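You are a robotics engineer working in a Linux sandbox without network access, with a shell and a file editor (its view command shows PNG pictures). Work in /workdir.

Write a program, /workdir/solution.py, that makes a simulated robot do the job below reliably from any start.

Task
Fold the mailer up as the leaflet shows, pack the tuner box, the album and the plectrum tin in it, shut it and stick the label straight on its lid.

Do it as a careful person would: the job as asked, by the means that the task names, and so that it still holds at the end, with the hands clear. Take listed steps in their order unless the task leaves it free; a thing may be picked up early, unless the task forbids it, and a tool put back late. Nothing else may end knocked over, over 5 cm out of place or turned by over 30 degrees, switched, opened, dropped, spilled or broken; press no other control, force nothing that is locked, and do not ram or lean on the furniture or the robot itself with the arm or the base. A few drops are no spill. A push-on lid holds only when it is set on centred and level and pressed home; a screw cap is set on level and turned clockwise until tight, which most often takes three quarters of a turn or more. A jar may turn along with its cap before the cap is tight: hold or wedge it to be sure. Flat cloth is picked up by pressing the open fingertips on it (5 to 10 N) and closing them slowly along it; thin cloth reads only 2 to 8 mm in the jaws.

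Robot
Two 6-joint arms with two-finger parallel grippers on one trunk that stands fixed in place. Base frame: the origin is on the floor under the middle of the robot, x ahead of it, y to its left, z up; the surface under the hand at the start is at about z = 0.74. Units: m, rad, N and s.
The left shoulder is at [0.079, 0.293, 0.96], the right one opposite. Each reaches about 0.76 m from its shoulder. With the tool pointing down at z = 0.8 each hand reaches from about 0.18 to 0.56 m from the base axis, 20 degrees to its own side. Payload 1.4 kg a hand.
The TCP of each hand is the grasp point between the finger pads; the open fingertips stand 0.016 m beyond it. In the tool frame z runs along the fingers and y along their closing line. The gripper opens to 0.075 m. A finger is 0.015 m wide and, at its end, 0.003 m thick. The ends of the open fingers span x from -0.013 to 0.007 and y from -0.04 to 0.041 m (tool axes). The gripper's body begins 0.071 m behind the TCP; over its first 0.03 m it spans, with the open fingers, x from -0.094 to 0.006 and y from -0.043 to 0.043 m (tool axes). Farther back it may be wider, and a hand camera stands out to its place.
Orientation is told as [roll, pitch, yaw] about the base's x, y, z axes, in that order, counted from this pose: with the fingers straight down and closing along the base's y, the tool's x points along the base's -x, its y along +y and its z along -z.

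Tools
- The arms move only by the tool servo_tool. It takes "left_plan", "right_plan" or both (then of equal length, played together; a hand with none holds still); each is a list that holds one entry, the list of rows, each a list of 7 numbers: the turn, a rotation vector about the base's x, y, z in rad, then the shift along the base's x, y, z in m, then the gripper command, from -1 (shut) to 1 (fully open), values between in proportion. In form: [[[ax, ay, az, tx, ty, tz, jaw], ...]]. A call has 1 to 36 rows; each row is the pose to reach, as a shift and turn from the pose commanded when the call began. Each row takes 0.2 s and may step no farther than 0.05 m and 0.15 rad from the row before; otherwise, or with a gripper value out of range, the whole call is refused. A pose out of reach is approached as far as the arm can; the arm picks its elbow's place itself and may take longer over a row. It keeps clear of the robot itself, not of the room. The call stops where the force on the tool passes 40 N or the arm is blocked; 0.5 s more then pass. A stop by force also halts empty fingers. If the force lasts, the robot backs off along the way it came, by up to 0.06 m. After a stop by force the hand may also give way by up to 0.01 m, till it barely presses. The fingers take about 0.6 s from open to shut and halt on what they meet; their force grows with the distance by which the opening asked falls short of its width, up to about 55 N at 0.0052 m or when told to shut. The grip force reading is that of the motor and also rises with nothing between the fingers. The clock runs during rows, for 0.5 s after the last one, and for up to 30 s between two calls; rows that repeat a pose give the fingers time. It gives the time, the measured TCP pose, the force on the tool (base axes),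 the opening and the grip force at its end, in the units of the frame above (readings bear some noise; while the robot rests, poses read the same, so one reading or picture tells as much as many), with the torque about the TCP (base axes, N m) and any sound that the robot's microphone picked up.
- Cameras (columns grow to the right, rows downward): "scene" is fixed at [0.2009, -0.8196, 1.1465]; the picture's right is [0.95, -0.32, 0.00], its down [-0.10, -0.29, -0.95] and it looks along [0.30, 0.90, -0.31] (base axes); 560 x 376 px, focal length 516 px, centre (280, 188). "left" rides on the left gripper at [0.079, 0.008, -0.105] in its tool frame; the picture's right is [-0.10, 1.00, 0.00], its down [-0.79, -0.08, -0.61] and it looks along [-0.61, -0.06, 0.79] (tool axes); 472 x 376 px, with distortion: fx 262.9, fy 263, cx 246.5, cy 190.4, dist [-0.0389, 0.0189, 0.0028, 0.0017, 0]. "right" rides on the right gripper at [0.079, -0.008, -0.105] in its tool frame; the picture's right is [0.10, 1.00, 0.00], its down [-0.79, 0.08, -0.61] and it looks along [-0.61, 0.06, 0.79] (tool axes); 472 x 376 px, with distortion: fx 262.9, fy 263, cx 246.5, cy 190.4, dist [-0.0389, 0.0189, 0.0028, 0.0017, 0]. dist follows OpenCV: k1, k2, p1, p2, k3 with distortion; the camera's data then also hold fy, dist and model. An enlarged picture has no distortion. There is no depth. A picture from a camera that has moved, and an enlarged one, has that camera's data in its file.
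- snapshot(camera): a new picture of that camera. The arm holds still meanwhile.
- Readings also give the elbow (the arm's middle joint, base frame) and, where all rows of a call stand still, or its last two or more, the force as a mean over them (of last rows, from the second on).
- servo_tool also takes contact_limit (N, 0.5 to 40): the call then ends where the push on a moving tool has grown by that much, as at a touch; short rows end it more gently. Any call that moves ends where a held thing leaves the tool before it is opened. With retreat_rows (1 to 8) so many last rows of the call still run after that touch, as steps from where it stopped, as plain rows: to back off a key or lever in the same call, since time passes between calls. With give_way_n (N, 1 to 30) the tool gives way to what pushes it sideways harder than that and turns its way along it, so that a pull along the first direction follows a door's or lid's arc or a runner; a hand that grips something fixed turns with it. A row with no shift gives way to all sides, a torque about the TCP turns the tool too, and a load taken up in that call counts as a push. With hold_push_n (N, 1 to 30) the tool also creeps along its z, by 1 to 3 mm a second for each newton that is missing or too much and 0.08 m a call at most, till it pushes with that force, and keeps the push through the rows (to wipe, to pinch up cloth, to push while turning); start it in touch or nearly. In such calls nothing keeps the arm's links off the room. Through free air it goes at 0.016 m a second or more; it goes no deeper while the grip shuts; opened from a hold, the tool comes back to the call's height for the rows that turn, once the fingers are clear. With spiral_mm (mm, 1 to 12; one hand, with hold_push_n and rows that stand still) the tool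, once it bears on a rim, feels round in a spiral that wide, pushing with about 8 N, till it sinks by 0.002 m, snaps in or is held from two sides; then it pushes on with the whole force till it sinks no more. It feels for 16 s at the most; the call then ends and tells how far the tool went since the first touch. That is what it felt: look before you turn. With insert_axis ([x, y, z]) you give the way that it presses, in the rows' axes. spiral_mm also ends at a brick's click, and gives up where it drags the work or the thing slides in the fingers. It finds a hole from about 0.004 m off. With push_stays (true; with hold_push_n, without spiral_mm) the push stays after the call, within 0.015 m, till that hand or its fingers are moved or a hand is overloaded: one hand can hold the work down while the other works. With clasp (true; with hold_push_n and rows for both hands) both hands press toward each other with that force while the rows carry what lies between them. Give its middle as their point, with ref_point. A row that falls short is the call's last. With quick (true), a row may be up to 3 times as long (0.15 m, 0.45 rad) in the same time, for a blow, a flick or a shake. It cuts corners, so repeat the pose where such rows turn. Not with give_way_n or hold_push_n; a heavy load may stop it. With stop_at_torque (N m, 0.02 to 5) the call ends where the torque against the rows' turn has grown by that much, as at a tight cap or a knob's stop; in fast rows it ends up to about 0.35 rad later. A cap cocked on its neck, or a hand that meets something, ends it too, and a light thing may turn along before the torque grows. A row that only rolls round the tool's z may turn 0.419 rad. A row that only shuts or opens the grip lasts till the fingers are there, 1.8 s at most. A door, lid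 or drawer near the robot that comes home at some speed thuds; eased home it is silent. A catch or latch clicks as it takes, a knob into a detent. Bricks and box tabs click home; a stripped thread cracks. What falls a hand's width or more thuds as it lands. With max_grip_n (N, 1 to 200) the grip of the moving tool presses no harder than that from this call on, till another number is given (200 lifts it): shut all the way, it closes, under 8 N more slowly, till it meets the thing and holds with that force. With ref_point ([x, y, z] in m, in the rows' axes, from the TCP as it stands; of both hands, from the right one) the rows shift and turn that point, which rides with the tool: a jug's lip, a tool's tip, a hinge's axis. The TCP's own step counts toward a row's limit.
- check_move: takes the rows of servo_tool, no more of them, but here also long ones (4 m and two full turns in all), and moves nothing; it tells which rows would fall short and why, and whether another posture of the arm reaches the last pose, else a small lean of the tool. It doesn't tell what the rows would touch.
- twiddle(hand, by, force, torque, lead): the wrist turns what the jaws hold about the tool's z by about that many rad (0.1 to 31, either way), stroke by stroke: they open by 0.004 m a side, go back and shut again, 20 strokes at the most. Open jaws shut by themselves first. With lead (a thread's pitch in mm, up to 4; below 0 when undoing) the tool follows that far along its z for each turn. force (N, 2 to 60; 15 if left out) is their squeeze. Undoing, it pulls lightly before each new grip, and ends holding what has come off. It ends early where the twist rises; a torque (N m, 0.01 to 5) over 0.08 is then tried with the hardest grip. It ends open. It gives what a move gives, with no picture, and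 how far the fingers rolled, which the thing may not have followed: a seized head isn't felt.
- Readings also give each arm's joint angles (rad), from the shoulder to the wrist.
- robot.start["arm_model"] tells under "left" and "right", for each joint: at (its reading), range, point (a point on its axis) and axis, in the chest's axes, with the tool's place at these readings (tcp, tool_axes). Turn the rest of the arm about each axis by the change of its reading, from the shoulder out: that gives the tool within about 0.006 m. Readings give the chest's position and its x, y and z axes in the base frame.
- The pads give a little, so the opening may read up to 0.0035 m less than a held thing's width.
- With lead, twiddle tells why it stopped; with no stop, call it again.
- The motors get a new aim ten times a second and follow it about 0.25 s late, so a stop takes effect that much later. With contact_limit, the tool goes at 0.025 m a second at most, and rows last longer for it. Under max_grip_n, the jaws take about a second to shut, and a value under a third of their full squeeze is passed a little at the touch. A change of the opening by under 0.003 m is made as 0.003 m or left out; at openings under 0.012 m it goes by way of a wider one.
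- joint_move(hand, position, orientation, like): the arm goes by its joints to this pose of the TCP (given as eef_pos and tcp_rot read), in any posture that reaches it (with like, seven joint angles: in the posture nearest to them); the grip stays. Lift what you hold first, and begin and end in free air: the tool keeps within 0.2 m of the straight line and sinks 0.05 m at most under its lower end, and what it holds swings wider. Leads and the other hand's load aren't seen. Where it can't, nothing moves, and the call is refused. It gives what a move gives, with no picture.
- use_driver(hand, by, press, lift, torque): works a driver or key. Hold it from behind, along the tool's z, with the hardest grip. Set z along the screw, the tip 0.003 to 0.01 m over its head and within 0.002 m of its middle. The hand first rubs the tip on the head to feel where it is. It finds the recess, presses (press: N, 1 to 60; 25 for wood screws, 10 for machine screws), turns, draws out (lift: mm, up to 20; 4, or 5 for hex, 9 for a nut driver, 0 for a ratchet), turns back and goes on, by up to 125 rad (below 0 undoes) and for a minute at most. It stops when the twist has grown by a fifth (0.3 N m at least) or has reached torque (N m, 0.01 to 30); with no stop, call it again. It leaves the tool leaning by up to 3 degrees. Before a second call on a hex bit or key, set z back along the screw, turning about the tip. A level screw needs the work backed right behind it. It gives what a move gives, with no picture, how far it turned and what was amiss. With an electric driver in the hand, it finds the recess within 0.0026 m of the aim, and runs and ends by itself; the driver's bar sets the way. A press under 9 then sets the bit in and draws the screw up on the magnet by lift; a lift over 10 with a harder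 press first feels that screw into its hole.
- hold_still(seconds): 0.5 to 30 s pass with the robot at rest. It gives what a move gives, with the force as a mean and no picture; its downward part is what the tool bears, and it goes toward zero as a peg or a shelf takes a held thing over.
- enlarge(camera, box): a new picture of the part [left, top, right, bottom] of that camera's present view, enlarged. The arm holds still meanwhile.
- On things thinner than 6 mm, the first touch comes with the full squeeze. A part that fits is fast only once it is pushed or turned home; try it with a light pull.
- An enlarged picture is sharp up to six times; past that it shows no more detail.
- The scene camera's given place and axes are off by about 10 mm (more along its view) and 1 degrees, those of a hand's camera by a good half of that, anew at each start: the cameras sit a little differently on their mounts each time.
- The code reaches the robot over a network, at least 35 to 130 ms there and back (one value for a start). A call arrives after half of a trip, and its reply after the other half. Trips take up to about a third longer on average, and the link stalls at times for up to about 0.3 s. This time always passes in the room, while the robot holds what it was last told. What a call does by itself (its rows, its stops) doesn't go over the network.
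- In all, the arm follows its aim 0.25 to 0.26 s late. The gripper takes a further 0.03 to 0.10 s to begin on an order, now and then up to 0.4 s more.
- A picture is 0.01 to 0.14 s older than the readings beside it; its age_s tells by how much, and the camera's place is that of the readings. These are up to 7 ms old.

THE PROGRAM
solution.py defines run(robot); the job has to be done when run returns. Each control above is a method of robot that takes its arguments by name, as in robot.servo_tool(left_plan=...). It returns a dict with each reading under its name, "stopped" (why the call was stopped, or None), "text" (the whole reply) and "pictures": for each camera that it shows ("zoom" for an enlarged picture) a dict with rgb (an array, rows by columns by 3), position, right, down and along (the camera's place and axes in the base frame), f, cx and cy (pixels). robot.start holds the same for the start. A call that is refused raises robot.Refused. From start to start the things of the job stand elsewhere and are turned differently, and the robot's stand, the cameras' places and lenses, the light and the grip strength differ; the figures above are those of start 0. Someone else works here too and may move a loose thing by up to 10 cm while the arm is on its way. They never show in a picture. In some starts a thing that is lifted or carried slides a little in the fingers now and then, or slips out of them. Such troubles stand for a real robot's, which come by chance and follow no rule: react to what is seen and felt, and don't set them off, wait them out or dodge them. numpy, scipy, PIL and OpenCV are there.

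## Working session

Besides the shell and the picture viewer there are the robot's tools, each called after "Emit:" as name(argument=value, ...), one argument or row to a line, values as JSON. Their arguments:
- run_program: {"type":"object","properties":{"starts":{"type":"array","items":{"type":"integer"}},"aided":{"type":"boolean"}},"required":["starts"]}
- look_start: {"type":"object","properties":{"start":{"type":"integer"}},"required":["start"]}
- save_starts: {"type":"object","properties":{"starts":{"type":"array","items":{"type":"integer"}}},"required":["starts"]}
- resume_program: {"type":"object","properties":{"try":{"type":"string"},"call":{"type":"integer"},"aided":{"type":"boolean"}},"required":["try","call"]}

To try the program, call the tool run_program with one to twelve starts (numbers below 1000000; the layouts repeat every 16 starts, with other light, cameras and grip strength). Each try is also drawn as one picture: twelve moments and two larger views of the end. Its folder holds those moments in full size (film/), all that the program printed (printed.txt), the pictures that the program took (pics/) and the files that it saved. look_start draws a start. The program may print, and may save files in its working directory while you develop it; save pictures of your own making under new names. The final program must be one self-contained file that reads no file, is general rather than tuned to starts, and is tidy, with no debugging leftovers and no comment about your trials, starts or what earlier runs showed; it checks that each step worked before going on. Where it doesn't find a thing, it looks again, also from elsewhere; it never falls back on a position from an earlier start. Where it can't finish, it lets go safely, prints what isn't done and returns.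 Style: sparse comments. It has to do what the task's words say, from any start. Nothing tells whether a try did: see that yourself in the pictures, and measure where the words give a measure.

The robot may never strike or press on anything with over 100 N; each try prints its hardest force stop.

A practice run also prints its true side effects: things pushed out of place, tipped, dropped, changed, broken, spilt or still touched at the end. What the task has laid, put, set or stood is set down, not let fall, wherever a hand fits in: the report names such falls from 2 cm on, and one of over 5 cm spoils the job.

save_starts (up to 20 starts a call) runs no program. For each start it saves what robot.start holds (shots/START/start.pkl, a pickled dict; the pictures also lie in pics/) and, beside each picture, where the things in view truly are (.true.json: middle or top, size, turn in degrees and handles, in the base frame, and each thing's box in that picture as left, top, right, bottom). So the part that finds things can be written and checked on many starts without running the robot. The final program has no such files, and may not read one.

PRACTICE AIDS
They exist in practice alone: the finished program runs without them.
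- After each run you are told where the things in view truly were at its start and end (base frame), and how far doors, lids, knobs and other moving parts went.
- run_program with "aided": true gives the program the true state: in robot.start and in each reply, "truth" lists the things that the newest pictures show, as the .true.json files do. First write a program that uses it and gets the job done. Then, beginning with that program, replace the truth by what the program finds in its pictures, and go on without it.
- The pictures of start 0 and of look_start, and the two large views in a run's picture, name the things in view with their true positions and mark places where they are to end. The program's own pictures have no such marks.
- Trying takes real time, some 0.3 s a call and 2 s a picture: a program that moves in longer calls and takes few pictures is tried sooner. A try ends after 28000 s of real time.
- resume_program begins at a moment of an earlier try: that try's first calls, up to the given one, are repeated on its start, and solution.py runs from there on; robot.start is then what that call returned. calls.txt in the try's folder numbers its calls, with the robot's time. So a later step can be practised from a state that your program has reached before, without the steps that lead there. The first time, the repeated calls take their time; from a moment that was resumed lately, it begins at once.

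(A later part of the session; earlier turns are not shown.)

```bash
cd /workdir; cat src/folds.py
```

```text
NAME = {1: "l", -1: "r"}
STEADY = 12.0  # N with which the mailer is held down by its front wall


def radians(**angles):
    return {n: a * D for n, a in angles.items()}


class Folds(Hands):
    """How the hands go about each fold."""

    def prise_plan(self, arm, panel, edge, out, roll=44, lean=(0.1, 0), other=None):
        o, choices = self.way(*out), []
        pivot = app(self.frame(panel), [*edge, 0]) - 0.0705 * o
        pivot[2] = TABLE + THICK
        other = self.occupied(self.other(arm)) if other is None else other
        for s in (-1, 1):
            def aim(a, up=0.0):
                leans = [(Y * s, o * np.cos(a * D) + Z * np.sin(a * D), 30), (Z, self.way(*lean, -1), 3)]
                return Aim(pivot + up * Z, [0, -s * 0.0375, 0], leans, 0.075, -(0 if up else HOLD) * Z, self.things(), other, touch=not up)
            choices.append([aim(-2.3, 0.03), aim(-2.3), aim(roll / 2), aim(roll)])
        return self.plan(arm, choices, 4)

    def take_edge(self, plan):
        """Stands one finger beyond a flat flap's crease and squeezes the other on its edge."""
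        arm, far, offset = plan.arm, plan.aims[0].on, 0.0
        inward = unit(plan.poses[1][:3, :3] @ far * [1, 1, 0])
        for _ in range(4):
            self.land(arm, shift(self.approach(plan)[1], offset * inward))
            arm.lever = 0.4 * far
            self.move({arm: [Way(push=-HOLD * Z), Way(push=2.5 * inward - HOLD * Z)]})
            self.move({arm: Way(opening=0.0)}, hold=3, max_grip_n=10)
            if arm.width > 0.063:
                arm.rest()
                return
            offset += 0.003 if arm.width > 0.052 else -0.003
            self.leave_edge(arm)
        raise Failed("a flap's edge was not caught")

    def roll_edge(self, plan):
        """Rolls the hand about the standing finger, which lifts the edge."""
        arm, poses = plan.arm, plan.poses
        on = unit(plan.aims[0].on) * arm.width / 2
        pivot, arm.lever = app(arm.goal, on), 1.2 * on
        turns = [blend(poses[k], poses[k + 1], t)[:3, :3] for k in (1, 2) for t in (0.5, 1)]
        return [Way(pose(R, pivot - R @ on)) for R in turns]

    def leave_edge(self, arm):
        self.move({arm: Way(opening=0.075, push=NO_PUSH)}, max_grip_n=200)
        arm.lever = np.zeros(3)
        arm.rest()
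        self.move({arm: Way(shift(arm.goal, 0.03 * Z))})

    def hook(self, panel, edge, out, s, opening, keys, lean=(0.1, 0), other=NOTHING):
        """Aims for a finger that takes a raised flap by its edge and swings it up; shut fingers use their outside.

        A key is (hinge angles, how far the tip is past the edge, force along the flap, force across it, undercut)."""
        o, lean, aims = self.way(*out), self.way(*lean, -1), []
        for angles, depth, along, across, undercut in keys:
            T = self.frame(panel, **angles)
            by_tip = (o * np.cos(undercut * D) - Z * np.sin(undercut * D)) @ T[:3, :3] @ [*out, 0] < 0
            at, up = app(T, [*(np.array(edge) - depth * by_tip * np.array(out)), 0]), depth * (not by_tip)
            on = [0, s * (opening / 2 if opening else -0.003 - 0.19 * up), -up]
            tilt = (undercut + (0 if opening else 11)) * D
            leans = [(Y * s, o * np.cos(tilt) - Z * np.sin(tilt), ramp(T[2, 2], [0.3, 0.9], [8, 20])), (Z, lean, 4)]
            if not aims:
                aims = [Aim(at + 0.009 * o + up * Z, on, leans, opening, things=self.things(), other=other, touch=not up) for up in (0.035, 0)]
            aims.append(Aim(at, on, leans, opening, T[:3, :3] @ [*(-along * np.array(out)), across], self.things([panel], **angles), other))
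        return aims

    def pinch(self, panel, place, along, s, angles, opening=0.0, back=0.0, push=NO_PUSH, on=0, skip=(), firm=25, other=NOTHING, dip=0.0):
        """The aim for fingers astride a flap, pointing along it or dipping under it."""
        T = self.frame(panel, **angles)
        z = T[:3, :3] @ unit([*along, 0])
        z, normal = z * np.cos(dip) - T[:3, 2] * np.sin(dip), T[:3, 2] * np.cos(dip) + z * np.sin(dip)
        at = app(T, [*place, MID * (1 - abs(on)) - 0.02 * np.sin(dip)]) - back * z
        return Aim(at, [0, -on * s * opening / 2, 0], [(Y * s, normal, 25), (Z, z, firm)], opening, push, self.things([panel, *skip], **angles), other)

    def front_plan(self, arm, now, other=NOTHING):
        """Hooks the front wall up, takes it between the fingers and bends it over."""
        choices, v = [], 0.05 * arm.side
        for s in (-1, 1):
            keys = [(radians(front=a), ramp(a, [now, max(32, now + 5)], [min(0.0625 * np.sin(now * D), 0.02) + 0.001, 0.011]), ramp(a, [25, 60], [6.5, 1]),
                     ramp(a, [now, max(20, now + 5)], [0.5, 4.5]), 16)
                    for a in np.maximum((now, now + 5, now / 2 + 18, 36, 48, 60, 74), now)]
            aims = self.hook("front", (-0.129, v), (-1, 0), s, 0.04, keys, other=other)
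            grasp = ("front", (-0.1, v), (1, -0.62 * arm.side), -s)
            aims.append(self.pinch(*grasp, radians(front=78), 0.04, push=self.way(1, 0, 0.15) * 4, on=1))
            aims.append(self.pinch(*grasp, radians(front=78)))
            aims += [self.pinch(*grasp, radians(front=a), push=-8 * Z) for a in (92, 110, 125, 139, 152)]
            choices.append(aims)
        return self.plan(arm, choices, 5)

    def front_ear_plan(self, arm, other=NOTHING):
        """Takes a front ear by its edge and bends it round."""
        k, ear = arm.side, "fear_" + NAME[arm.side]
        grasp = (ear, (-0.099, k * 0.146), (1, 0), -k)
        now, front = self.degrees(ear), min(self.degrees("front"), 88)
        aims = [self.pinch(*grasp, {}, 0.035, back) for back in (0.05, 0.0)]
        aims += [self.pinch(*grasp, radians(**{ear: max(a, now)}, front=front), other=other) for a in (now, 20, 45, 70, 92, 112, 132, 152)]
        return self.plan(arm, [aims], 1)

    def slip_under(self, under, length):
        """The aims that bring a fingertip down on the table and along it to where `under` has it."""
        under.at[2] = TABLE
        back = -length * unit(under.leans[1][1] * [1, 1, 0])
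        return [Aim(under.at + back + up * Z, under.on, under.leans, under.opening, things=self.things(), touch=not up) for up in (0.035, 0)] + [under]

    def side_grip(self, panel, k, s, angles, place, slant, opening, force=(0, 0), dip=0, on=0):
        """The aim for fingers astride a flap of the back wall or lid; force is (along the back wall, across it)."""
        push = self.frame("back", **angles)[:3, :3] @ [-force[0], 0, force[1]]
        along = (np.sin(slant * D), -k * np.cos(slant * D))
        return self.pinch(panel, (place[0], k * place[1]), along, s, angles, opening, push=push, on=on, firm=6 if opening else 20, dip=dip * D)

    def back_plan(self, arm):
        """Slides a finger under a lid wing, swings lid and back wall up, takes the wing and bends them over."""
        k, wing, choices = arm.side, "wing_" + NAME[arm.side], []
        for s in (-1, 1):
            def aim(a, place, slant, dip=0, opening=0.024, force=(0, 2.5), bent=8, on=1):
                return self.side_grip(wing, k, s, radians(back=a, lid=min(a, 2), **{wing: bent}), place, slant, opening, force, dip, on)
            aims = self.slip_under(aim(0, (0.187, 0.107), 30, 36, 0.05, (0, 0), 0), 0.06)
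            aims += [aim(*key) for key in ((14, (0.187, 0.106), 30, 28, 0.045), (23, (0.185, 0.105), 28, 18, 0.035), (35, (0.182, 0.105), 20, 10, 0.03),
                                           (48, (0.18, 0.106), 5, 3), (65, (0.178, 0.109), -18), (85, (0.176, 0.113), -32), (105, (0.176, 0.116), -32))]
            aims += [aim(105, (0.176, 0.118), -32, 0, 0.0, (4, 2.2), bent, 0) for bent in (5, -24)]
            aims += [aim(a, (0.176, 0.118), -32, 0, 0.0, (ramp(a, [105, 145], [7, 5]), ramp(a, [120, 150], [2.2, 8])), 0, 0) for a in (105, 120, 132, 142, 151)]
            aims.append(aim(90, (0.176, 0.118), -32, 0, 0.0, (0, 0), 0, 0))
            choices.append(aims)
        return self.plan(arm, choices, 4)

    def back_ear_plan(self, arm, other=NOTHING):
        """Pushes a back ear round with the shut fingertips."""
        k, ear = arm.side, "bear_" + NAME[arm.side]
        now, aims = self.degrees(ear), []
        for a, away, up in ((now, 0.016, 0.03), (now, 0.016, 0), (now, 0, 0), *[(a, 0, 0) for a in range(19, 160, 14) if a > now + 8]):
            angles = radians(**{ear: a})
            T = self.frame(ear, **angles)
            n, out = T[:3, 2], k * T[:3, 1]
            lean = self.way(ramp(a, [15, 120], [0, 0.55]), -k * ramp(a, [40, 140], [0.85, 0.3]), -1)
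            camera = self.way(-1, -k * ramp(a, [15, 110], [0, 1.2]))
            aims.append(Aim(app(T, [0.1, k * 0.146, -0.005 - away]) + up * unit(Z + out), leans=[(Z, lean, 6), (X, unit(camera - lean * (camera @ lean)), 3)],
                            push=n * 1.2 * (not away), things=self.things(**angles), other=other, touch=not away, room=0.008 if away else 0.025))
        return self.plan(arm, [aims], 3)

    def upright_plan(self, arm):
        """Takes a lid wing and brings the back wall upright."""
        k, wing, choices = arm.side, "wing_" + NAME[arm.side], []
        now = self.degrees("back")
        for s, slant in ((-1, -30), (1, -30), (-1, -55), (1, -55)):
            def aim(a, opening, back=0.0, force=0):
                place = 0.195 - back * np.sin(slant * D), 0.124 + back * np.cos(slant * D)
                return self.side_grip(wing, k, s, radians(back=a), place, slant, opening, (force, 0))
            choices.append([aim(now, 0.045, 0.06), aim(now, 0.045), aim(now, 0), aim((now + 94) / 2, 0, force=4), aim(94, 0, force=5), aim(88, 0.06), aim(88, 0.06, 0.06)])
        return self.plan(arm, choices, 4)

    def steady_plan(self, arm, other=NOTHING):
        """Takes the front wall, stands it upright and holds the mailer down by it."""
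        choices = []
        for s in (-1, 1):
            for v, slant in ((0.04, 0.6), (0.055, 0.3)):
                def aim(angles, opening=0.0, back=0.0, **more):
                    return self.pinch("front", (-0.101, v * arm.side), (1, -slant * arm.side), s, angles, opening, back, firm=12, other=other, **more)
                choices.append([aim({}, 0.04, 0.06), aim({}, 0.04), aim({}), aim(radians(front=90), push=-STEADY * Z)])
        return self.plan(arm, choices, 20)

    def side_plan(self, arm, rolled):
        """Pushes a side wall up from below, rolls its inner half over and squeezes it home between the fingers."""
        k, n, choices = arm.side, NAME[arm.side], []
        outer, top, inner = "outer_" + n, "top_" + n, "inner_" + n
        o, lean = self.way(0, k), self.way(0.2, 0, -1)

        def shape(a, b):
            bent = ramp(b, [0, 26, 113, 135, 180], [0, 13, 100, 92, 90])
            return radians(**{outer: a, top: bent, inner: b - bent})
        for s in (-1, 1):
            def aim(at, tilt, things, opening=0.0, push=NO_PUSH, face=0.003, up=0.0, touch=True):
                leans = [(Y * s, o * np.cos(tilt * D) - Z * np.sin(tilt * D), 20), (Z, lean, 3)]
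                return Aim(at, [0, -s * (opening / 2 + face + 0.19 * up), -up], leans, opening, push, things, touch=touch)

            def rest(a, b):
                return self.things([outer, top, inner, "fear_" + n, "bear_" + n], **shape(a, b))
            aims = [aim(self.spot(-0.03, k * 0.262, 0.045), 42, self.things(), touch=False)]
            aims += [aim(self.spot(-0.03, k * v, 0.008), 42, rest(0, 0)) for v in (0.254, 0.225)]
            for a, tilt, up, opening in ((12, 42, 0.018, 0), (26, 42, 0.018, 0), (42, 40, 0.018, 0), (58, 34, 0, 0), (74, 28, 0, 0.012), (89, 24, 0, 0.026)):
                T = self.frame(inner, **shape(a, 12))
                at = app(T, [ramp(a, [20, 90], [-0.03, -0.01]), k * (0.241 if up else 0.223), 0])
                aims.append(aim(at, tilt, rest(a, 12), opening, 1.6 * T[:3, 2] - ramp(a, [12, 58], [2, 0]) * k * T[:3, 1], up=up))
            for b, r, tilt, spare, force in ((26, 41, 24, 0.016, 3), (38, 36, 25, 0.016, 3), (50, 31, 27, 0.016, 4), (63, 27, 30, 0.012, 5), (76, 24, 28, 0.006, 6),
                                             (90, 23, 23, 0.003, 7), (103, 23, 19, 0.002, 7), (115, 23, 16, 0.002, 7), (119, 33, 14, 0.001, 6), (124, 44, 11, 0, 4),
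                                             (137, 44, 7, -0.001, 3), (150, 45, 3, 0, 2), (160, 45, 0, 0, 0), (180, 44, 0, -0.01, 0), (180, 50, 0, -0.01, 18)):
                at = app(self.frame(inner, **shape(90, b)), [-0.008, k * (0.178 + r / 1000), 0])
                opening = max(((self.spot(0, k * 0.1095) - at) @ o + spare) / np.cos(tilt * D), 0)
                push = -force * unit(Z + ramp(b, [26, 90], [1.2, 0]) * o)
                aims.append(aim(at, tilt, rest(90, b), opening, push, ramp(b, [76, 105, 160, 180], [0.003, 0, 0, 0.005])))
            if rolled:
                aims = [aim(self.spot(-0.008, k * 0.08, z), 0, rest(90, 180), 0.045, face=0) for z in (0.09, 0.024)] + aims[-2:]
            choices.append(aims)
        return self.plan(arm, choices, 5)

    def tuck_plan(self, arm):
        """Takes the tuck flap from the side and rolls it over, with the lid leaning back."""
        k = arm.side
        grasp = ("tuck", (0.294, k * 0.068), (-0.24, -k * 0.97), -k)
        aims = [self.pinch(*grasp, {}, 0.04, back) for back in (0.06, 0.0)] + [self.pinch(*grasp, {})]
        aims += [self.pinch(*grasp, radians(tuck=a, lid=lid), firm=15) for a, lid in ((28, 0), (54, -3), (78, -8), (100, -13), (116, -18), (130, -24))]
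        return self.plan(arm, [aims + [self.pinch(*grasp, radians(tuck=66, lid=-4), 0.024, back, firm=15) for back in (0, 0.06)]], 2)

    def wing_plan(self, arm):
        """One finger pushes a lid wing round; the other passes behind the lid, and they crimp the crease."""
        k, wing, choices = arm.side, "wing_" + NAME[arm.side], []
        T = self.frame("lid")
        R = T[:3, :3]
        keys = [(0, 0.056, 0.19, -0.018, 0.05, 0), (0, 0.056, 0.141, -0.018, 0.05, 0)]
        for a in (0, 18, 36, 54, 72, 90, 108, 126):
            c, n = np.cos(a * D), np.sin(a * D)
            give = ramp(a, [0, 18, 54, 90, 126], [-0.003, 0.01, 0.01, 0.006, 0])  # the lid yields to the push
            keys.append((a, 0.056, 0.1005 + 0.041 * c + 0.0015 * n, 0.041 * n - 0.0015 * c + give,
                         ramp(a, [54, 72, 108, 126], [0.05, 0.064, 0.06, 0.044]), ramp(a, [54, 90], [4.2, 3.5])))
        keys += [(142, 0.06, 0.058, 0.029, 0.033, 2), (148, 0.064, 0.038, 0.029, 0.031, 0), (162, 0.064, 0.038, 0.019, 0.0205, 0), (95, 0.064, 0.15, 0.05, 0.07, 0)]
        for s in (-1, 1):
            aims = []
            for a, height, v, ahead, opening, force in keys:
                leans = [(Y * s, R[:, 2], 20), (Z, R @ [-0.57, -k * 0.82, 0], 8)]
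                push = force * R @ [0, -k * np.sin(min(a, 100) * D), np.cos(min(a, 100) * D)]
                things = self.things([wing] * bool(v < 0.145) + ["lid"] * (a > 100), **radians(**{wing: a}))
                aims.append(Aim(app(T, [0.1295 + height, k * v, MID + ahead]), [0, s * opening / 2, 0], leans, opening, push, things))
            choices.append(aims)
        return self.plan(arm, choices, 4)

    def cage_plan(self, arm, keys, other=NOTHING):
        """Fingers from above astride the tuck's crease, one on the tuck and one on the lid.

        A key is (lid and tuck angles, each tip's mm from the crease, opening in mm or 0 for both to touch, tilt, N down, N back)."""
        choices = []
        for s in (-1, 1):
            aims = []
            for lid, tuck, r, reach, opening, tilt, down, back in keys[:1] + keys:
                angles = radians(lid=lid, tuck=tuck)
                front = app(self.frame("tuck", **angles), [0.259 + r / 1000, 0, 0])
                rear = app(self.frame("lid", **angles), [0.259 - reach / 1000, 0, 0])
                across = self.way(np.cos(tilt * D), 0, np.sin(tilt * D)) if opening else unit(rear - front)
                width = opening / 1000 or np.linalg.norm(rear - front)
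                at = (front + across * width / 2 if r else rear - across * width / 2) + 0.03 * Z * (not aims)
                leans = [(Y * s, across, 25), (Z, unit(np.cross(self.way(0, 1), across) - 0.45 * self.way(0, arm.side)), 5)]
                push = self.way(1, 0) * back - down * Z
                aims.append(Aim(at, leans=leans, opening=width, push=push, things=self.things(["lid", "tuck"], **angles), other=other))
            choices.append(aims)
        return self.plan(arm, choices, 4)

    def crimp_plan(self, arm):
        """Presses the tuck down along the lid and squeezes their crease."""
        now = self.degrees("tuck")
        return self.cage_plan(arm, [(0, now, 24, 0, 40, 0, 0, 0), (2, max(now, 86), 24, 0, 38, 0, 3, 0), (3, 105, 27, 0, 36, 0, 4, 0), (2, 122, 30, 0, 32, 0, 4, 0),
                                    (0, 138, 31, 0, 26, 0, 2, 0), (0, 155, 32, 0, 18, 0, 0, 0), (0, 100, 38, 0, 52, 0, 0, 0), (0, 45, 48, 0, 52, 0, 0, 0)])

    def close_plan(self, arm, other=NOTHING):
        """Rides the tuck's crease down, squeezes the tuck in behind the front wall and presses the lid home."""
        lid, tuck = self.degrees("lid"), self.degrees("tuck")
        keys = [(13, 90, 20, 0, 34, 0, 4.5, 0), (25, 90, 21, 0, 32, 0, 3.5, 0), (38, 92, 26, 17, 0, 0, 3, 0), (47, 104, 34, 32, 0, 0, 3, 0.5),
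                (54, 114, 41, 44, 0, 0, 3, 1), (61, 116, 42, 50, 0, 0, 3, 1.5), (69, 112, 32, 50, 0, 0, 3, 1.5), (76, 105, 20, 50, 0, 0, 3, 1.5),
                (78, 100, 0, 50, 70, 12, 3, 0.5), (85, 95, 0, 50, 70, 8, 4, 0.5), (92, 88, 0, 50, 70, 5, 8, 0)]
        start = [(lid, tuck, 20, 0, 36, 0, 0, 0), (lid + 3, tuck + 3, 20, 0, 36, 0, 3, 0)]
        return self.cage_plan(arm, start + [key for key in keys if key[0] > lid + 6], other)

    def stop_plan(self, arm, other=NOTHING):
        """Stands the fingertips on the table and slides them up to the back wall."""
        leans = [(Z, self.way(-0.35, -0.65 * arm.side, -0.7), 3)]
        down, near = [Aim(self.spot(u, 0.01 * arm.side), leans=leans, push=-10 * Z, things=self.things(), other=other, room=0.008) for u in (0.082, 0.072)]
        above = Aim(down.at + self.way(0.3, 0, 1) * 0.035, leans=leans, things=self.things(), touch=False, room=0.01)
        return self.plan(arm, [[above, down, near]], 8)
```

```bash
cd /workdir; cat src/job.py
```

```text
class Job(Label):
    """The steps of the job. Each begins and ends with the hands clear, so that it can be done over."""

    def expect(self, **angles):
        self.angles.update(radians(**angles))

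    def lock(self, **angles):
        self.expect(**angles)
        self.locked |= set(angles)

    def finish(self, *arms):
        self.park(*arms)
        self.look(0.012, **self.loose)

    def open_off(self, arm, opening=0.03, back=0.06):
        self.move({arm: [Way(push=NO_PUSH), Way(), Way()] * bool(arm.push.any()) + [Way(opening=opening)]}, hold=2)
        arm.lever = np.zeros(3)
        self.move({arm: Way(shift(arm.goal, -back * arm.goal[:3, 2]))})

    def steady(self, holder, *plans):
        """Takes the front wall and stands it upright; holds the mailer down by it if the other hand has plans."""
        plan = self.steady_plan(holder, np.vstack([NOTHING] + [p.swept() for p in plans]))
        self.approach(plan)
        self.follow(plan, (1, 2))
        self.move({holder: Way()}, hold=3)
        require(holder.width > 0.0008, "the front wall was missed")
        upright = self.frame("front", front=90 * D) @ inv(self.frame("front"))
        if "front" in self.locked:
            holder.lever = holder.goal[:3, :3].T @ (0.04 * self.way(1, 0) + 0.06 * Z)
        self.move({holder: Way(upright @ holder.goal, push=-STEADY * Z * bool(plans), speed=0.008)})
        self.expect(front=90)
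        if plans:
            holder.rest()
            self.move({holder: Way()})

    def take_station(self, edge=0.0):
        """Slides the mailer by its front wall to where it is handiest."""
        goal = self.best_station(self.edge - edge)
        distance, angle = gap(self.M, goal)
        if distance < 0.016 and angle < 5 * D:
            return
        arm = self.right if self.M[1, 3] < 0.04 else self.left
        self.steady(arm)
        for _ in range(3):
            self.move({arm: Way(goal @ inv(self.M) @ arm.goal, speed=0.012)})
            self.M = goal
            self.look(0.016)
            distance, angle = gap(self.M, goal)
            if distance < 0.009 and angle < 3 * D:
                break
        self.open_off(arm)
        self.park(arm)
        self.look(front=(66, 99))

    def prise_front(self):
        """Lifts the front wall's edge off the table; the left hand stays on the mailer."""
        L, R = self.left, self.right
        prise = self.prise_plan(R, "front", (-0.129, -0.06), (-1, 0), 30)
        swept = np.vstack([prise.swept(), self.front_plan(R, 12).swept(slice(0, 11))])
        for _ in range(4):
            if self.degrees("front") < 5.5:
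                self.take_edge(prise)
            hold = self.plan_hold(L, [(0.03, 0.02), (0.03, 0.05)], self.things(front=90 * D), swept, self.way(-1, 0) * 5)
            self.hold(hold)
            if self.degrees("front") < 5.5:
                self.work(R, [Way(push=self.way(1, 0) * 9 - HOLD * Z)])
                self.move({R: Way()}, hold=2, max_grip_n=17)
                for way in self.roll_edge(prise):
                    self.work(R, [way])
                self.work(R, [Way(push=-HOLD * Z)])
                self.leave_edge(R)
                self.look(0.004, front=(0, 30))
            if self.degrees("front") >= 5.5:
                return hold
            self.let_up(hold)
        raise Failed("the front wall stays flat")

    def raise_front(self):
        L, R = self.left, self.right
        self.loose = dict(front=(0, 105), fear_l=(-24, 9), fear_r=(-24, 9))
        if self.degrees("front") > 76:
            return
        hold = self.prise_front()
        plan = self.front_plan(R, self.degrees("front"), self.occupied(L))
        poses = self.approach(plan)
        self.land(R, poses[1])
        T = shift(poses[2], self.way(1, 0) * 0.002)
        T[2, 3] = R.at[2, 3] - 0.002
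        self.move({R: Way(T, speed=0.004)})
        self.follow(plan, range(2, 11), 0.006)
        self.move({R: Way()}, hold=3)
        require(R.width > 0.0008, "the front wall was missed")
        self.let_up(hold)
        self.park(L)
        self.follow(plan, range(11, 16), 0.005)
        self.robot.hold_still(seconds=20)
        self.follow(plan, (14, 13, 12, 11))
        self.open_off(R)
        self.expect(front=87)
        self.finish(R)
        require(self.degrees("front") > 70, "the front wall doesn't stand")

    def lift_wing(self, plan):
        """Tips the mailer by its front wall, so that a fingertip gets under the lid's wing."""
        L, R = self.left, self.right
        poses = self.approach(plan)
        self.land(L, poses[1])
        down = R.goal
        self.move({R: Way(turn(self.way(1, 0), down[:3, 3], 1.5 * D) @ turn(self.way(0, 1), self.spot(0.316, 0), 7 * D) @ down, speed=0.01)})
        T = poses[2].copy()
        T[2, 3] = L.at[2, 3] - 0.001
        self.move({L: Way(T, speed=0.005)})
        self.move({R: Way(down, speed=0.01)})
        self.open_off(R, 0.02)

    def raise_back(self):
        L, R = self.left, self.right
        self.loose = dict(back=(0, 105), lid=(-15, 24), wing_l=(-24, 24), bear_l=(-24, 9), bear_r=(-24, 9))
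        if self.degrees("back") > 45:
            return
        self.take_station(0.05)
        plan = self.back_plan(L)
        swing = np.vstack([self.things(back=a * D) for a in (10, 45, 70, 90, 104)])
        hold = self.plan_hold(R, [(-0.01, 0.0), (-0.02, -0.015), (-0.028, -0.005)], swing, plan.swept(slice(0, 12)), self.way(1, 0) * 2)
        self.steady(R)
        self.lift_wing(plan)
        self.hold(hold, 15)
        before = self.M
        self.look(back=(0, 18), wing_l=(0, 30))
        plan.poses = [self.M @ inv(before) @ T for T in plan.poses]
        self.follow(plan, range(3, 11))
        self.move({L: Way()}, hold=3)
        require(L.width > 0.0008, "the lid's wing was missed")
        self.expect(back=105, wing_l=0)
        self.follow(plan, (11, 12))
        self.let_up(hold)
        self.park(R)
        self.follow(plan, range(13, 17))
        self.robot.hold_still(seconds=30)
        self.follow(plan, (15, 14, 13, 12, 17), 0.01, False)
        self.open_off(L, 0.06, 0.07)
        self.expect(back=87, lid=0)
        self.finish(L)
        require(self.degrees("back") > 55, "the back wall doesn't stand")

    def fold_front_ears(self):
        self.loose = dict(front=(66, 96), fear_l=(-15, 111), fear_r=(-15, 111))
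        self.take_station()
        arms = self.left, self.right
        first = self.front_ear_plan(self.left, self.front_ear_plan(self.right).swept(slice(2, 3)))
        plans = {self.left: first, self.right: self.front_ear_plan(self.right, first.swept(slice(6, 7)))}
        for a in arms:
            self.approach(plans[a])
            self.follow(plans[a], [1])
        self.move({a: Way(plans[a].poses[2], 0.0) for a in arms}, hold=3)
        require(all(a.width > 0.0008 for a in arms), "a front ear was missed")
        for a in arms:
            self.follow(plans[a], range(3, 10))
            self.robot.hold_still(seconds=4)
            self.follow(plans[a], (8, 7, 6))
        self.move({a: Way(opening=0.02) for a in arms}, hold=2)
        self.move({a: Way(shift(a.goal, -0.05 * a.goal[:3, 2])) for a in arms})
        self.expect(fear_l=88, fear_r=88)
        self.finish(*arms)
        require(min(self.degrees("fear_l"), self.degrees("fear_r")) > 70, "the front ears aren't in")

    def fold_back_ear(self, arm):
        k, ear = arm.side, "bear_" + NAME[arm.side]
        self.loose = {"back": (51, 99), ear: (-15, 120)}
        if self.degrees(ear) > 78:
            return
        self.take_station()
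        plan = self.back_ear_plan(arm)
        hold = self.plan_hold(self.other(arm), [(0.0, -k * 0.03), (0.0, -k * 0.05), (0.01, -k * 0.065)], self.things(), plan.swept(), self.way(0, k))
        self.approach(plan)
        self.hold(hold, 16)
        n = len(plan.Q)
        self.follow(plan, range(1, n))
        self.robot.hold_still(seconds=4)
        self.follow(plan, range(n - 2, max(n - 8, 0), -1), loaded=False)
        self.move({arm: Way(shift(arm.goal, -0.06 * arm.goal[:3, 2]))})
        self.expect(**{ear: 90})
        self.let_up(hold)
        self.finish(hold.arm, arm)
        require(self.degrees(ear) > 72, "a back ear isn't in")

    def stand_back(self):
        arm = self.left
        plan = self.upright_plan(arm)
        self.approach(plan)
        self.follow(plan, (1, 2))
        self.move({arm: Way()}, hold=3)
        self.follow(plan, (3, 4))
        self.robot.hold_still(seconds=15)
        self.follow(plan, (5, 6))
        self.expect(back=87)
        self.park(arm)
        self.look(back=(60, 99), lid=(-15, 24))
        require(self.degrees("back") > 78, "the back wall leans")

    def get_under(self, plan):
        """Tips the mailer to get a finger under a side wall; moves the plan by as much as the mailer slid."""
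        arm, k = plan.arm, plan.arm.side
        holder = self.other(arm)
        down, was = holder.goal, holder.at
        tip = turn(self.way(k, 0), self.spot(0, -k * 0.108), 4.5 * D) @ turn(self.way(0, 1), self.spot(0.0665, 0), 4 * D)
        self.follow(plan, [1])
        self.move({holder: [Way(push=NO_PUSH), Way(tip @ down, speed=0.004)]})
        self.follow(plan, [2], 0.005)
        self.move({holder: [Way(down, speed=0.004), Way(push=-STEADY * Z)], arm: Way(plan.poses[3], push=plan.aims[3].push, speed=0.004)})
        slid = shift(turn(Z, was[:3, 3], logr(holder.at[:3, :3] @ was[:3, :3].T)[2]), (holder.at - was)[:3, 3] * [1, 1, 0])
        plan.poses, self.M = [slid @ T for T in plan.poses], slid @ self.M

    def press_top(self, arm, wall):
        """Presses the shut fingertips on the top of the side wall that they held at that place."""
        top = pose(arm.goal[:3, :3], [*(wall - 0.0025 * self.way(0, arm.side))[:2], TABLE + 0.066])
        self.move({arm: [Way(shift(top, 0.012 * Z), speed=0.015), Way(opening=0.0)]}, hold=2)
        self.land(arm, top)
        self.move({arm: Way(push=-30 * Z)}, hold=2, again=0)
        self.lift_off(arm, shift(top, 0.012 * Z))
        self.move({arm: Way(opening=0.035)}, hold=2)

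    def crimp_side(self, plan, clicks):
        """Squeezes the inner wall flat and strokes it down until its tabs click into the floor."""
        arm = plan.arm
        for stroke in range(3):
            self.follow(plan, [-3], 0.005)
            self.follow(plan, [-2], 0.005, max_grip_n=200)
            self.move({arm: Way()}, hold=4)
            require(arm.width > 0.005, "a side wall was missed")
            wall = arm.at[:3, 3]
            self.move({arm: Way()}, hold=2, max_grip_n=14 + 3 * stroke)
            self.move({arm: [Way(push=-(10 + 3 * stroke) * Z), Way(plan.poses[-1], speed=0.002)]})
            self.move({arm: Way(push=NO_PUSH)})
            arm.rest()
            self.move({arm: Way(opening=0.016)}, hold=1, max_grip_n=200)
            if self.clicks == clicks:
                self.press_top(arm, wall)
            if self.clicks > clicks:
                return
        raise Failed("a side wall didn't click home")

    def fold_side(self, arm):
        holder, n = self.other(arm), NAME[arm.side]
        outer, top, inner = "outer_" + n, "top_" + n, "inner_" + n
        self.loose = {outer: (0, 93), top: (0, 102), inner: (0, 111)}
        self.take_station()
        if "back" not in self.locked:
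            self.stand_back()
        rolled = self.degrees(top) + self.degrees(inner) > 150
        plan = self.side_plan(arm, rolled)
        self.steady(holder, plan)
        self.approach(plan)
        clicks = self.clicks
        if not rolled:
            self.get_under(plan)
            self.follow(plan, range(3, len(plan.Q) - 3), 0.005)
        self.expect(**{outer: 90, top: 77, inner: 101})
        self.crimp_side(plan, clicks)
        self.lock(front=90, back=89.5, **{outer: 89.6, top: 80, inner: 99.5, "fear_" + n: 89.6, "bear_" + n: 89.6})
        self.open_off(arm)
        self.open_off(holder)
        self.finish(holder, arm)

    def fold_tuck(self, arm):
        holder = self.other(arm)
        self.loose = dict(lid=(-24, 15), tuck=(0, 111))
        if self.degrees("tuck") > 50:
            return
        self.take_station()
        self.steady(holder, self.tuck_plan(arm))
        plan = self.tuck_plan(arm)
        self.approach(plan)
        self.follow(plan, (1, 2))
        self.move({arm: Way()}, hold=3)
        require(arm.width > 0.0008, "the tuck flap was missed")
        self.follow(plan, range(3, 9))
        self.robot.hold_still(seconds=5)
        self.follow(plan, (7, 6, 5, 9, 10))
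        self.expect(tuck=66)
        self.park(arm)
        self.open_off(holder)
        self.finish(holder)
        require(self.degrees("tuck") > 50, "the tuck flap doesn't stay folded")

    def crimp_tuck(self, arm):
        self.loose = dict(lid=(-15, 24), tuck=(48, 111))
        plan = self.crimp_plan(arm)
        self.approach(plan)
        self.follow(plan, range(1, 7), 0.005)
        self.robot.hold_still(seconds=3)
        self.follow(plan, (7, 8))
        self.expect(tuck=83)
        self.finish(arm)
        require(self.degrees("tuck") > 72, "the tuck flap doesn't stay folded")

    def fold_wing(self, arm):
        wing, holder = "wing_" + NAME[arm.side], self.other(arm)
        self.loose = {"lid": (-24, 24), wing: (-9, 129)}
        self.take_station()
        self.steady(holder, self.wing_plan(arm))
        plan = self.wing_plan(arm)
        self.approach(plan)
        self.follow(plan, range(1, 13), 0.006)
        self.robot.hold_still(seconds=3)
        self.follow(plan, [13])
        self.expect(**{wing: 95})
        self.park(arm)
        self.open_off(holder)
        self.finish(holder)
        require(self.degrees(wing) > 78, "a wing of the lid doesn't stay folded")

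    def back_up(self, plan):
        """Sets the fingertips against the foot of the back wall, so that the mailer can't slide away."""
        arm, u = plan.arm, self.way(1, 0)
        _, down, near = self.approach(plan)
        self.land(arm, down)
        self.move({arm: Way(push=-2 * Z - 1.5 * u)})
        for _ in range(4):
            short = (near - arm.at)[:3, 3] @ u
            if short < -0.001:
                self.move({arm: Way(shift(arm.goal, short * u), speed=0.003)})
        self.move({arm: Way(push=-10 * Z - 2.5 * u)})

    def close_lid(self):
        self.loose = dict(lid=(-12, 96), tuck=(51, 111))
        if self.degrees("lid") < 75:
            self.take_station()
            pairs = []
            for arm in (self.left, self.right):
                stop = self.stop_plan(self.other(arm))
                plan = self.close_plan(arm, stop.swept(slice(1, 2)))
                pairs.append((plan, self.stop_plan(stop.arm, plan.swept())))
            plan, stop = min(pairs, key=lambda p: p[0].cost + p[1].cost)
            arm = plan.arm
            self.back_up(stop)
            self.approach(plan)
            for k in range(1, len(plan.Q)):
                self.move({arm: Way(plan.poses[k], plan.aims[k].opening, plan.aims[k].push, 0.005)})
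            self.lift_off(arm, shift(arm.goal, 0.06 * Z))
            self.expect(lid=90, tuck=90)
            self.park(arm)
            self.let_up(stop)
            self.finish(stop.arm)
            require(self.degrees("lid") > 75, "the lid isn't shut")
        depth = self.dab(self.left, [(-0.05, 0.0)], 0.0, 12)
        self.expect(lid=90, tuck=89)
        self.finish(self.left)
        require(depth < 0.006 and self.degrees("lid") > 77, "the lid isn't shut")
        self.lock(lid=90.8, tuck=88.7, wing_l=92, wing_r=92)
        self.look()

    def let_go(self):
        """Sets down what is carried, opens both hands and takes them away."""
        for arm in self.arms.values():
            if np.abs(arm.q - PARK).max() < 0.2 or self.peeled and arm is self.right:
                continue
            arm.lever = np.zeros(3)
            self.move({arm: Way(push=NO_PUSH)})
            arm.rest(False)
            if arm is self.carrier:
                self.land(arm, pose(arm.goal[:3, :3], [*arm.goal[:2, 3], TABLE + 0.006]))
            self.move({arm: Way(opening=min(max(arm.width + 0.02, 0.03), 0.075))}, hold=2, max_grip_n=200)
            self.move({arm: Way(shift(arm.goal, 0.02 * Z - 0.04 * arm.goal[:3, 2]))})
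        self.carrier = None
        self.park(self.left, *[self.right] * (not self.peeled))

    def attempt(self, step, *args):
        """Does a step, and does it over where it fails; gives the trouble that remains."""
        trouble = None
        for _ in range(4):
            try:
                if trouble:
                    self.let_go()
                    if self.M is not None:
                        self.look(0.024, **self.loose)
                self.loose = {}
                return step(*args)
            except (Failed, self.robot.Refused) as e:
                trouble = e
        return trouble

    def steps(self):
        L, R = self.left, self.right
        return [("find the blank", self.survey), ("find the things", self.overview), ("make room", self.make_room),
                ("raise the front wall", self.raise_front), ("raise the back wall", self.raise_back),
                ("fold the front ears in", self.fold_front_ears),
                ("fold the left back ear in", self.fold_back_ear, L), ("fold the right back ear in", self.fold_back_ear, R),
                ("lock the left side", self.fold_side, L), ("lock the right side", self.fold_side, R),
                ("pack the tuner box", self.pack, "tuner box", -0.042, 0.0), ("pack the album", self.pack, "album", -0.036, 0.018),
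                ("pack the plectrum tin", self.pack, "plectrum tin", 0.046, 0.0),
                ("fold the tuck flap", self.fold_tuck, L), ("crease the tuck flap", self.crimp_tuck, L),
                ("fold the left wing", self.fold_wing, L), ("fold the right wing", self.fold_wing, R),
                ("shut the lid", self.close_lid), ("stick the label on", self.stick_label), ("smooth the label", self.smooth_label)]
```

```bash
cd /workdir; cat src/hands.py; cat exp/side.py; cat /tmp/sides.py
```

```text
PARK = np.array([17, -24, 92, 82, 76, -86]) * D  # high to the side, with the camera on the work
HOLD = 20.0  # N with which a hand holds the mailer down


def ramp(x, xs, ys):
    return float(np.interp(x, xs, ys))


class Hands(World):
    """Planned moves among the things on the table."""

    def __init__(self, robot):
        super().__init__(robot)
        self.fixed = NOTHING  # points of the label feeder
        self.items, self.label = {}, None
        self.carrier = None  # the arm that holds an item
        self.peeled = False  # whether the right hand holds the label

    def other(self, arm):
        return self.right if arm is self.left else self.left

    def degrees(self, name):
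        return self.angles[name] / D

    def spot(self, u, v, z=0.0):
        return app(self.M, [u, v, z])

    def way(self, u, v, z=0.0):
        return self.M[:3, :3] @ unit([u, v, z])

    def frame(self, name, **angles):
        return self.M @ panel_poses({**self.angles, **angles})[name]

    def things(self, skip=(), **angles):
        poses = panel_poses({**self.angles, **angles})
        card = [app(self.M @ poses[n], P) for n, P in PANEL_POINTS.items() if n not in skip]
        P = np.vstack(card + [self.fixed] * ("feeder" not in skip) + [item.points() for n, item in self.items.items() if n not in skip])
        return P[P[:, 2] > TABLE + 0.005]

    def occupied(self, arm):
        """The points that an arm's motors are told to take up."""
        return arm_points(arm, motor_angles(arm, arm.q_goal[None], arm.push)[0], arm.opening)

    def travel(self, arm, q, opening=None, room=0.025):
        """Goes to a posture through free air."""
        opening = arm.opening if opening is None else opening
        for _ in range(3):
            self.resync(arm)
            Q, _ = route(arm, arm.q_goal, q, max(opening, arm.opening, arm.width), self.things(), self.occupied(self.other(arm)), room)
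            done = self.move({arm: [Way(arm.chain.fk(p), opening, NO_PUSH, 0.035) for p in between(Q, 2)[1:]]}, again=0)
            if done and gap(arm.at, arm.goal)[0] < 0.017:
                return
        raise Failed("the way was blocked")

    def park(self, *arms):
        for a in arms:
            if np.abs(a.q - PARK).max() > 0.1:
                self.travel(a, PARK)

    def watch(self, arm, point, way, distance):
        """Points a hand's camera at a place, along that way."""
        camera = nudge(self.lenses[arm.name].on_hand, arm.mount)
        ray = camera[:3, :3] @ unit([0, -0.25, 1])
        aim = Aim(point, camera[:3, 3] + distance * ray, [(ray, unit(way), 6)], 0.075, things=self.things(),
                  other=self.occupied(self.other(arm)), firm=0.1, room=0.04, touch=False)
        self.travel(arm, self.plan(arm, [[aim]], 1).Q[0], 0.075)

    def land(self, arm, T):
        """Comes down from just above T until the tips rest on what lies there."""
        self.move({arm: Way(shift(T, 0.009 * Z), speed=0.005)})
        self.settle(arm)
        self.move({arm: Way(shift(T, -0.004 * Z), speed=0.003)})
        arm.rest()

    def lift_off(self, arm, T):
        self.move({arm: Way(push=NO_PUSH)})
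        arm.rest()
        self.move({arm: Way(T, speed=0.02)})

    def let_up(self, hold):
        self.lift_off(hold.arm, hold.poses[0])

    def plan_hold(self, arm, spots, things, other, brace=NO_PUSH):
        """Where and how a hand can press the mailer down, clear of the other hand's work."""
        choices, lean = [], self.way(0.15, -0.5 * arm.side, -1)
        for p in spots:
            down = Aim(self.spot(*p, THICK), leans=[(Z, lean, 2)], push=brace - HOLD * Z, things=things, other=other)
            above = Aim(down.at + 0.03 * Z - 0.02 * lean, leans=down.leans, things=self.things(), touch=False, room=0.01)
            choices.append([above, down])
        return self.plan(arm, choices, 8)

    def hold(self, plan, force=HOLD):
        arm = plan.arm
        self.travel(arm, plan.Q[0], 0.0)
        self.land(arm, plan.poses[1])
        self.move({arm: Way(push=-force * Z)})

    def work(self, arm, ways, **options):
        """Moves one hand; if the other holds the mailer down, it leans against the push."""
        holder = self.other(arm)
        if holder.push[2] > -5:
            return self.move({arm: ways}, **options)
        push, brace = arm.push, []
        for w in ways:
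            push = push if w.push is None else np.asarray(w.push, float)
            brace.append(Way(push=holder.push * Z - 0.75 * push * [1, 1, 0]))
        return self.move({arm: ways, holder: brace}, **options)

    def sight(self, arm):
        """Where this hand's camera sees the mailer."""
        view = self.picture(arm.name)
        fit = Fit([view], self.M, self.angles, self.locked)
        fit.refine((14, 9, 5, 3, 3), {n: 4 * D for n, a in self.angles.items() if a > 0.3}, 0.015)
        near = app(inv(self.M), arm.at[:3, 3]) * [1, 1, 0]
        seen = shift(fit.M, app(view.T @ fit.camera(0) @ fit.M, near) - app(fit.M, near))
        if fit.share < 0.35:
            return self.look(0.016).M
        self.M = fit.M
        return seen

    def approach(self, plan):
        """Goes to a plan's first posture and gives its poses, moved to where this hand sees the mailer."""
        arm = plan.arm
        self.travel(arm, plan.Q[0], plan.aims[0].opening)
        self.settle(arm, tol=0.002, tries=2)
        moved = self.sight(arm) @ inv(plan.M)
        distance, angle = gap(moved @ plan.poses[1], plan.poses[1])
        require(distance < 0.03 and angle < 12 * D, "the mailer has moved")
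        plan.poses, plan.M = [moved @ T for T in plan.poses], moved @ plan.M
        return plan.poses

    def plan(self, arm, choices, smooth):
        plan = Plan(arm, choices, smooth=smooth)
        plan.M = self.M
        return plan

    def follow(self, plan, keys, speed=0.008, loaded=True, **options):
        ways = [Way(plan.poses[k], plan.aims[k].opening, plan.aims[k].push * loaded, speed) for k in keys]
        return self.work(plan.arm, ways, **options)
def run(robot):
    b=begin(robot); arm=b.left; holder=b.right
    if not hasattr(b,'M0'):
        b.take_station(); b.stand_back(); plan=b.side_plan(arm,False); b.M0=b.M; P=plan.poses[3]
        b.steady(holder,plan); b.approach(plan); b.get_under(plan)
        b.moved=plan.poses[3]@inv(P); save(b,'under')
    else:
        M=b.M; b.M=b.M0; plan=b.side_plan(arm,False); b.M=M; plan.poses=[b.moved@T for T in plan.poses]
    for k in range(3,len(plan.Q)-2):
        b.follow(plan,[k],0.005); mshow(b,arm,k)
        if k in (8,9,10,11,12,14,16): zoom(b,(0,0.11,0.07),0.25)
import sys,glob,re
sys.path.insert(0,'/workdir')
import numpy as np
def rows(f):
    for l in open(f):
        n,s=l.split()[:2]
        d=eval(l[l.index('{'):].replace('np.float64',''))
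        g=lambda k:np.array(re.search(k+r' \[([^]]*)\]',l)[1].split(),float)
        yield int(n),s,g('goal'),g('at'),g('push'),g('F'),float(re.search(r' w ([\d.e-]+)',l)[1]),d
for f in sorted(glob.glob('/workdir/runs/0[78][0-9]_start*/trace.txt'))+sorted(glob.glob('/workdir/runs/0[9][0-9]_start*/trace.txt')):
    if f.split('/')[3][:3]<sys.argv[1]: continue
    R=list(rows(f))
    for s,k in (('l',1),('r',-1)):
        Q=[r for r in R if r[1]==s]
        for i,r in enumerate(Q[:-4]):
            if abs(abs(r[2][1])-94)<2.5 and abs(r[2][0]+8)<3 and r[4][2]==-2 and 15<r[2][2]<32:
                sq=Q[i+3]; st=Q[i+6] if i+6<len(Q) else Q[-1]
                print(f.split('/')[3],s,r[0],'roll end top/inner',r[7].get('top_'+s),r[7].get('inner_'+s),'| sq off',((sq[3]-sq[2])*[1,k,1]).round(1),'Fz',sq[5][2],'w',sq[6],'top',sq[7].get('top_'+s),'-> ',st[7].get('top_'+s),'back',Q[i-1][7].get('back'),r[7].get('back'),'front',Q[i-1][7].get('front'),r[7].get('front'),'ears',Q[i-1][7].get('fear_'+s),Q[i-1][7].get('bear_'+s))
```

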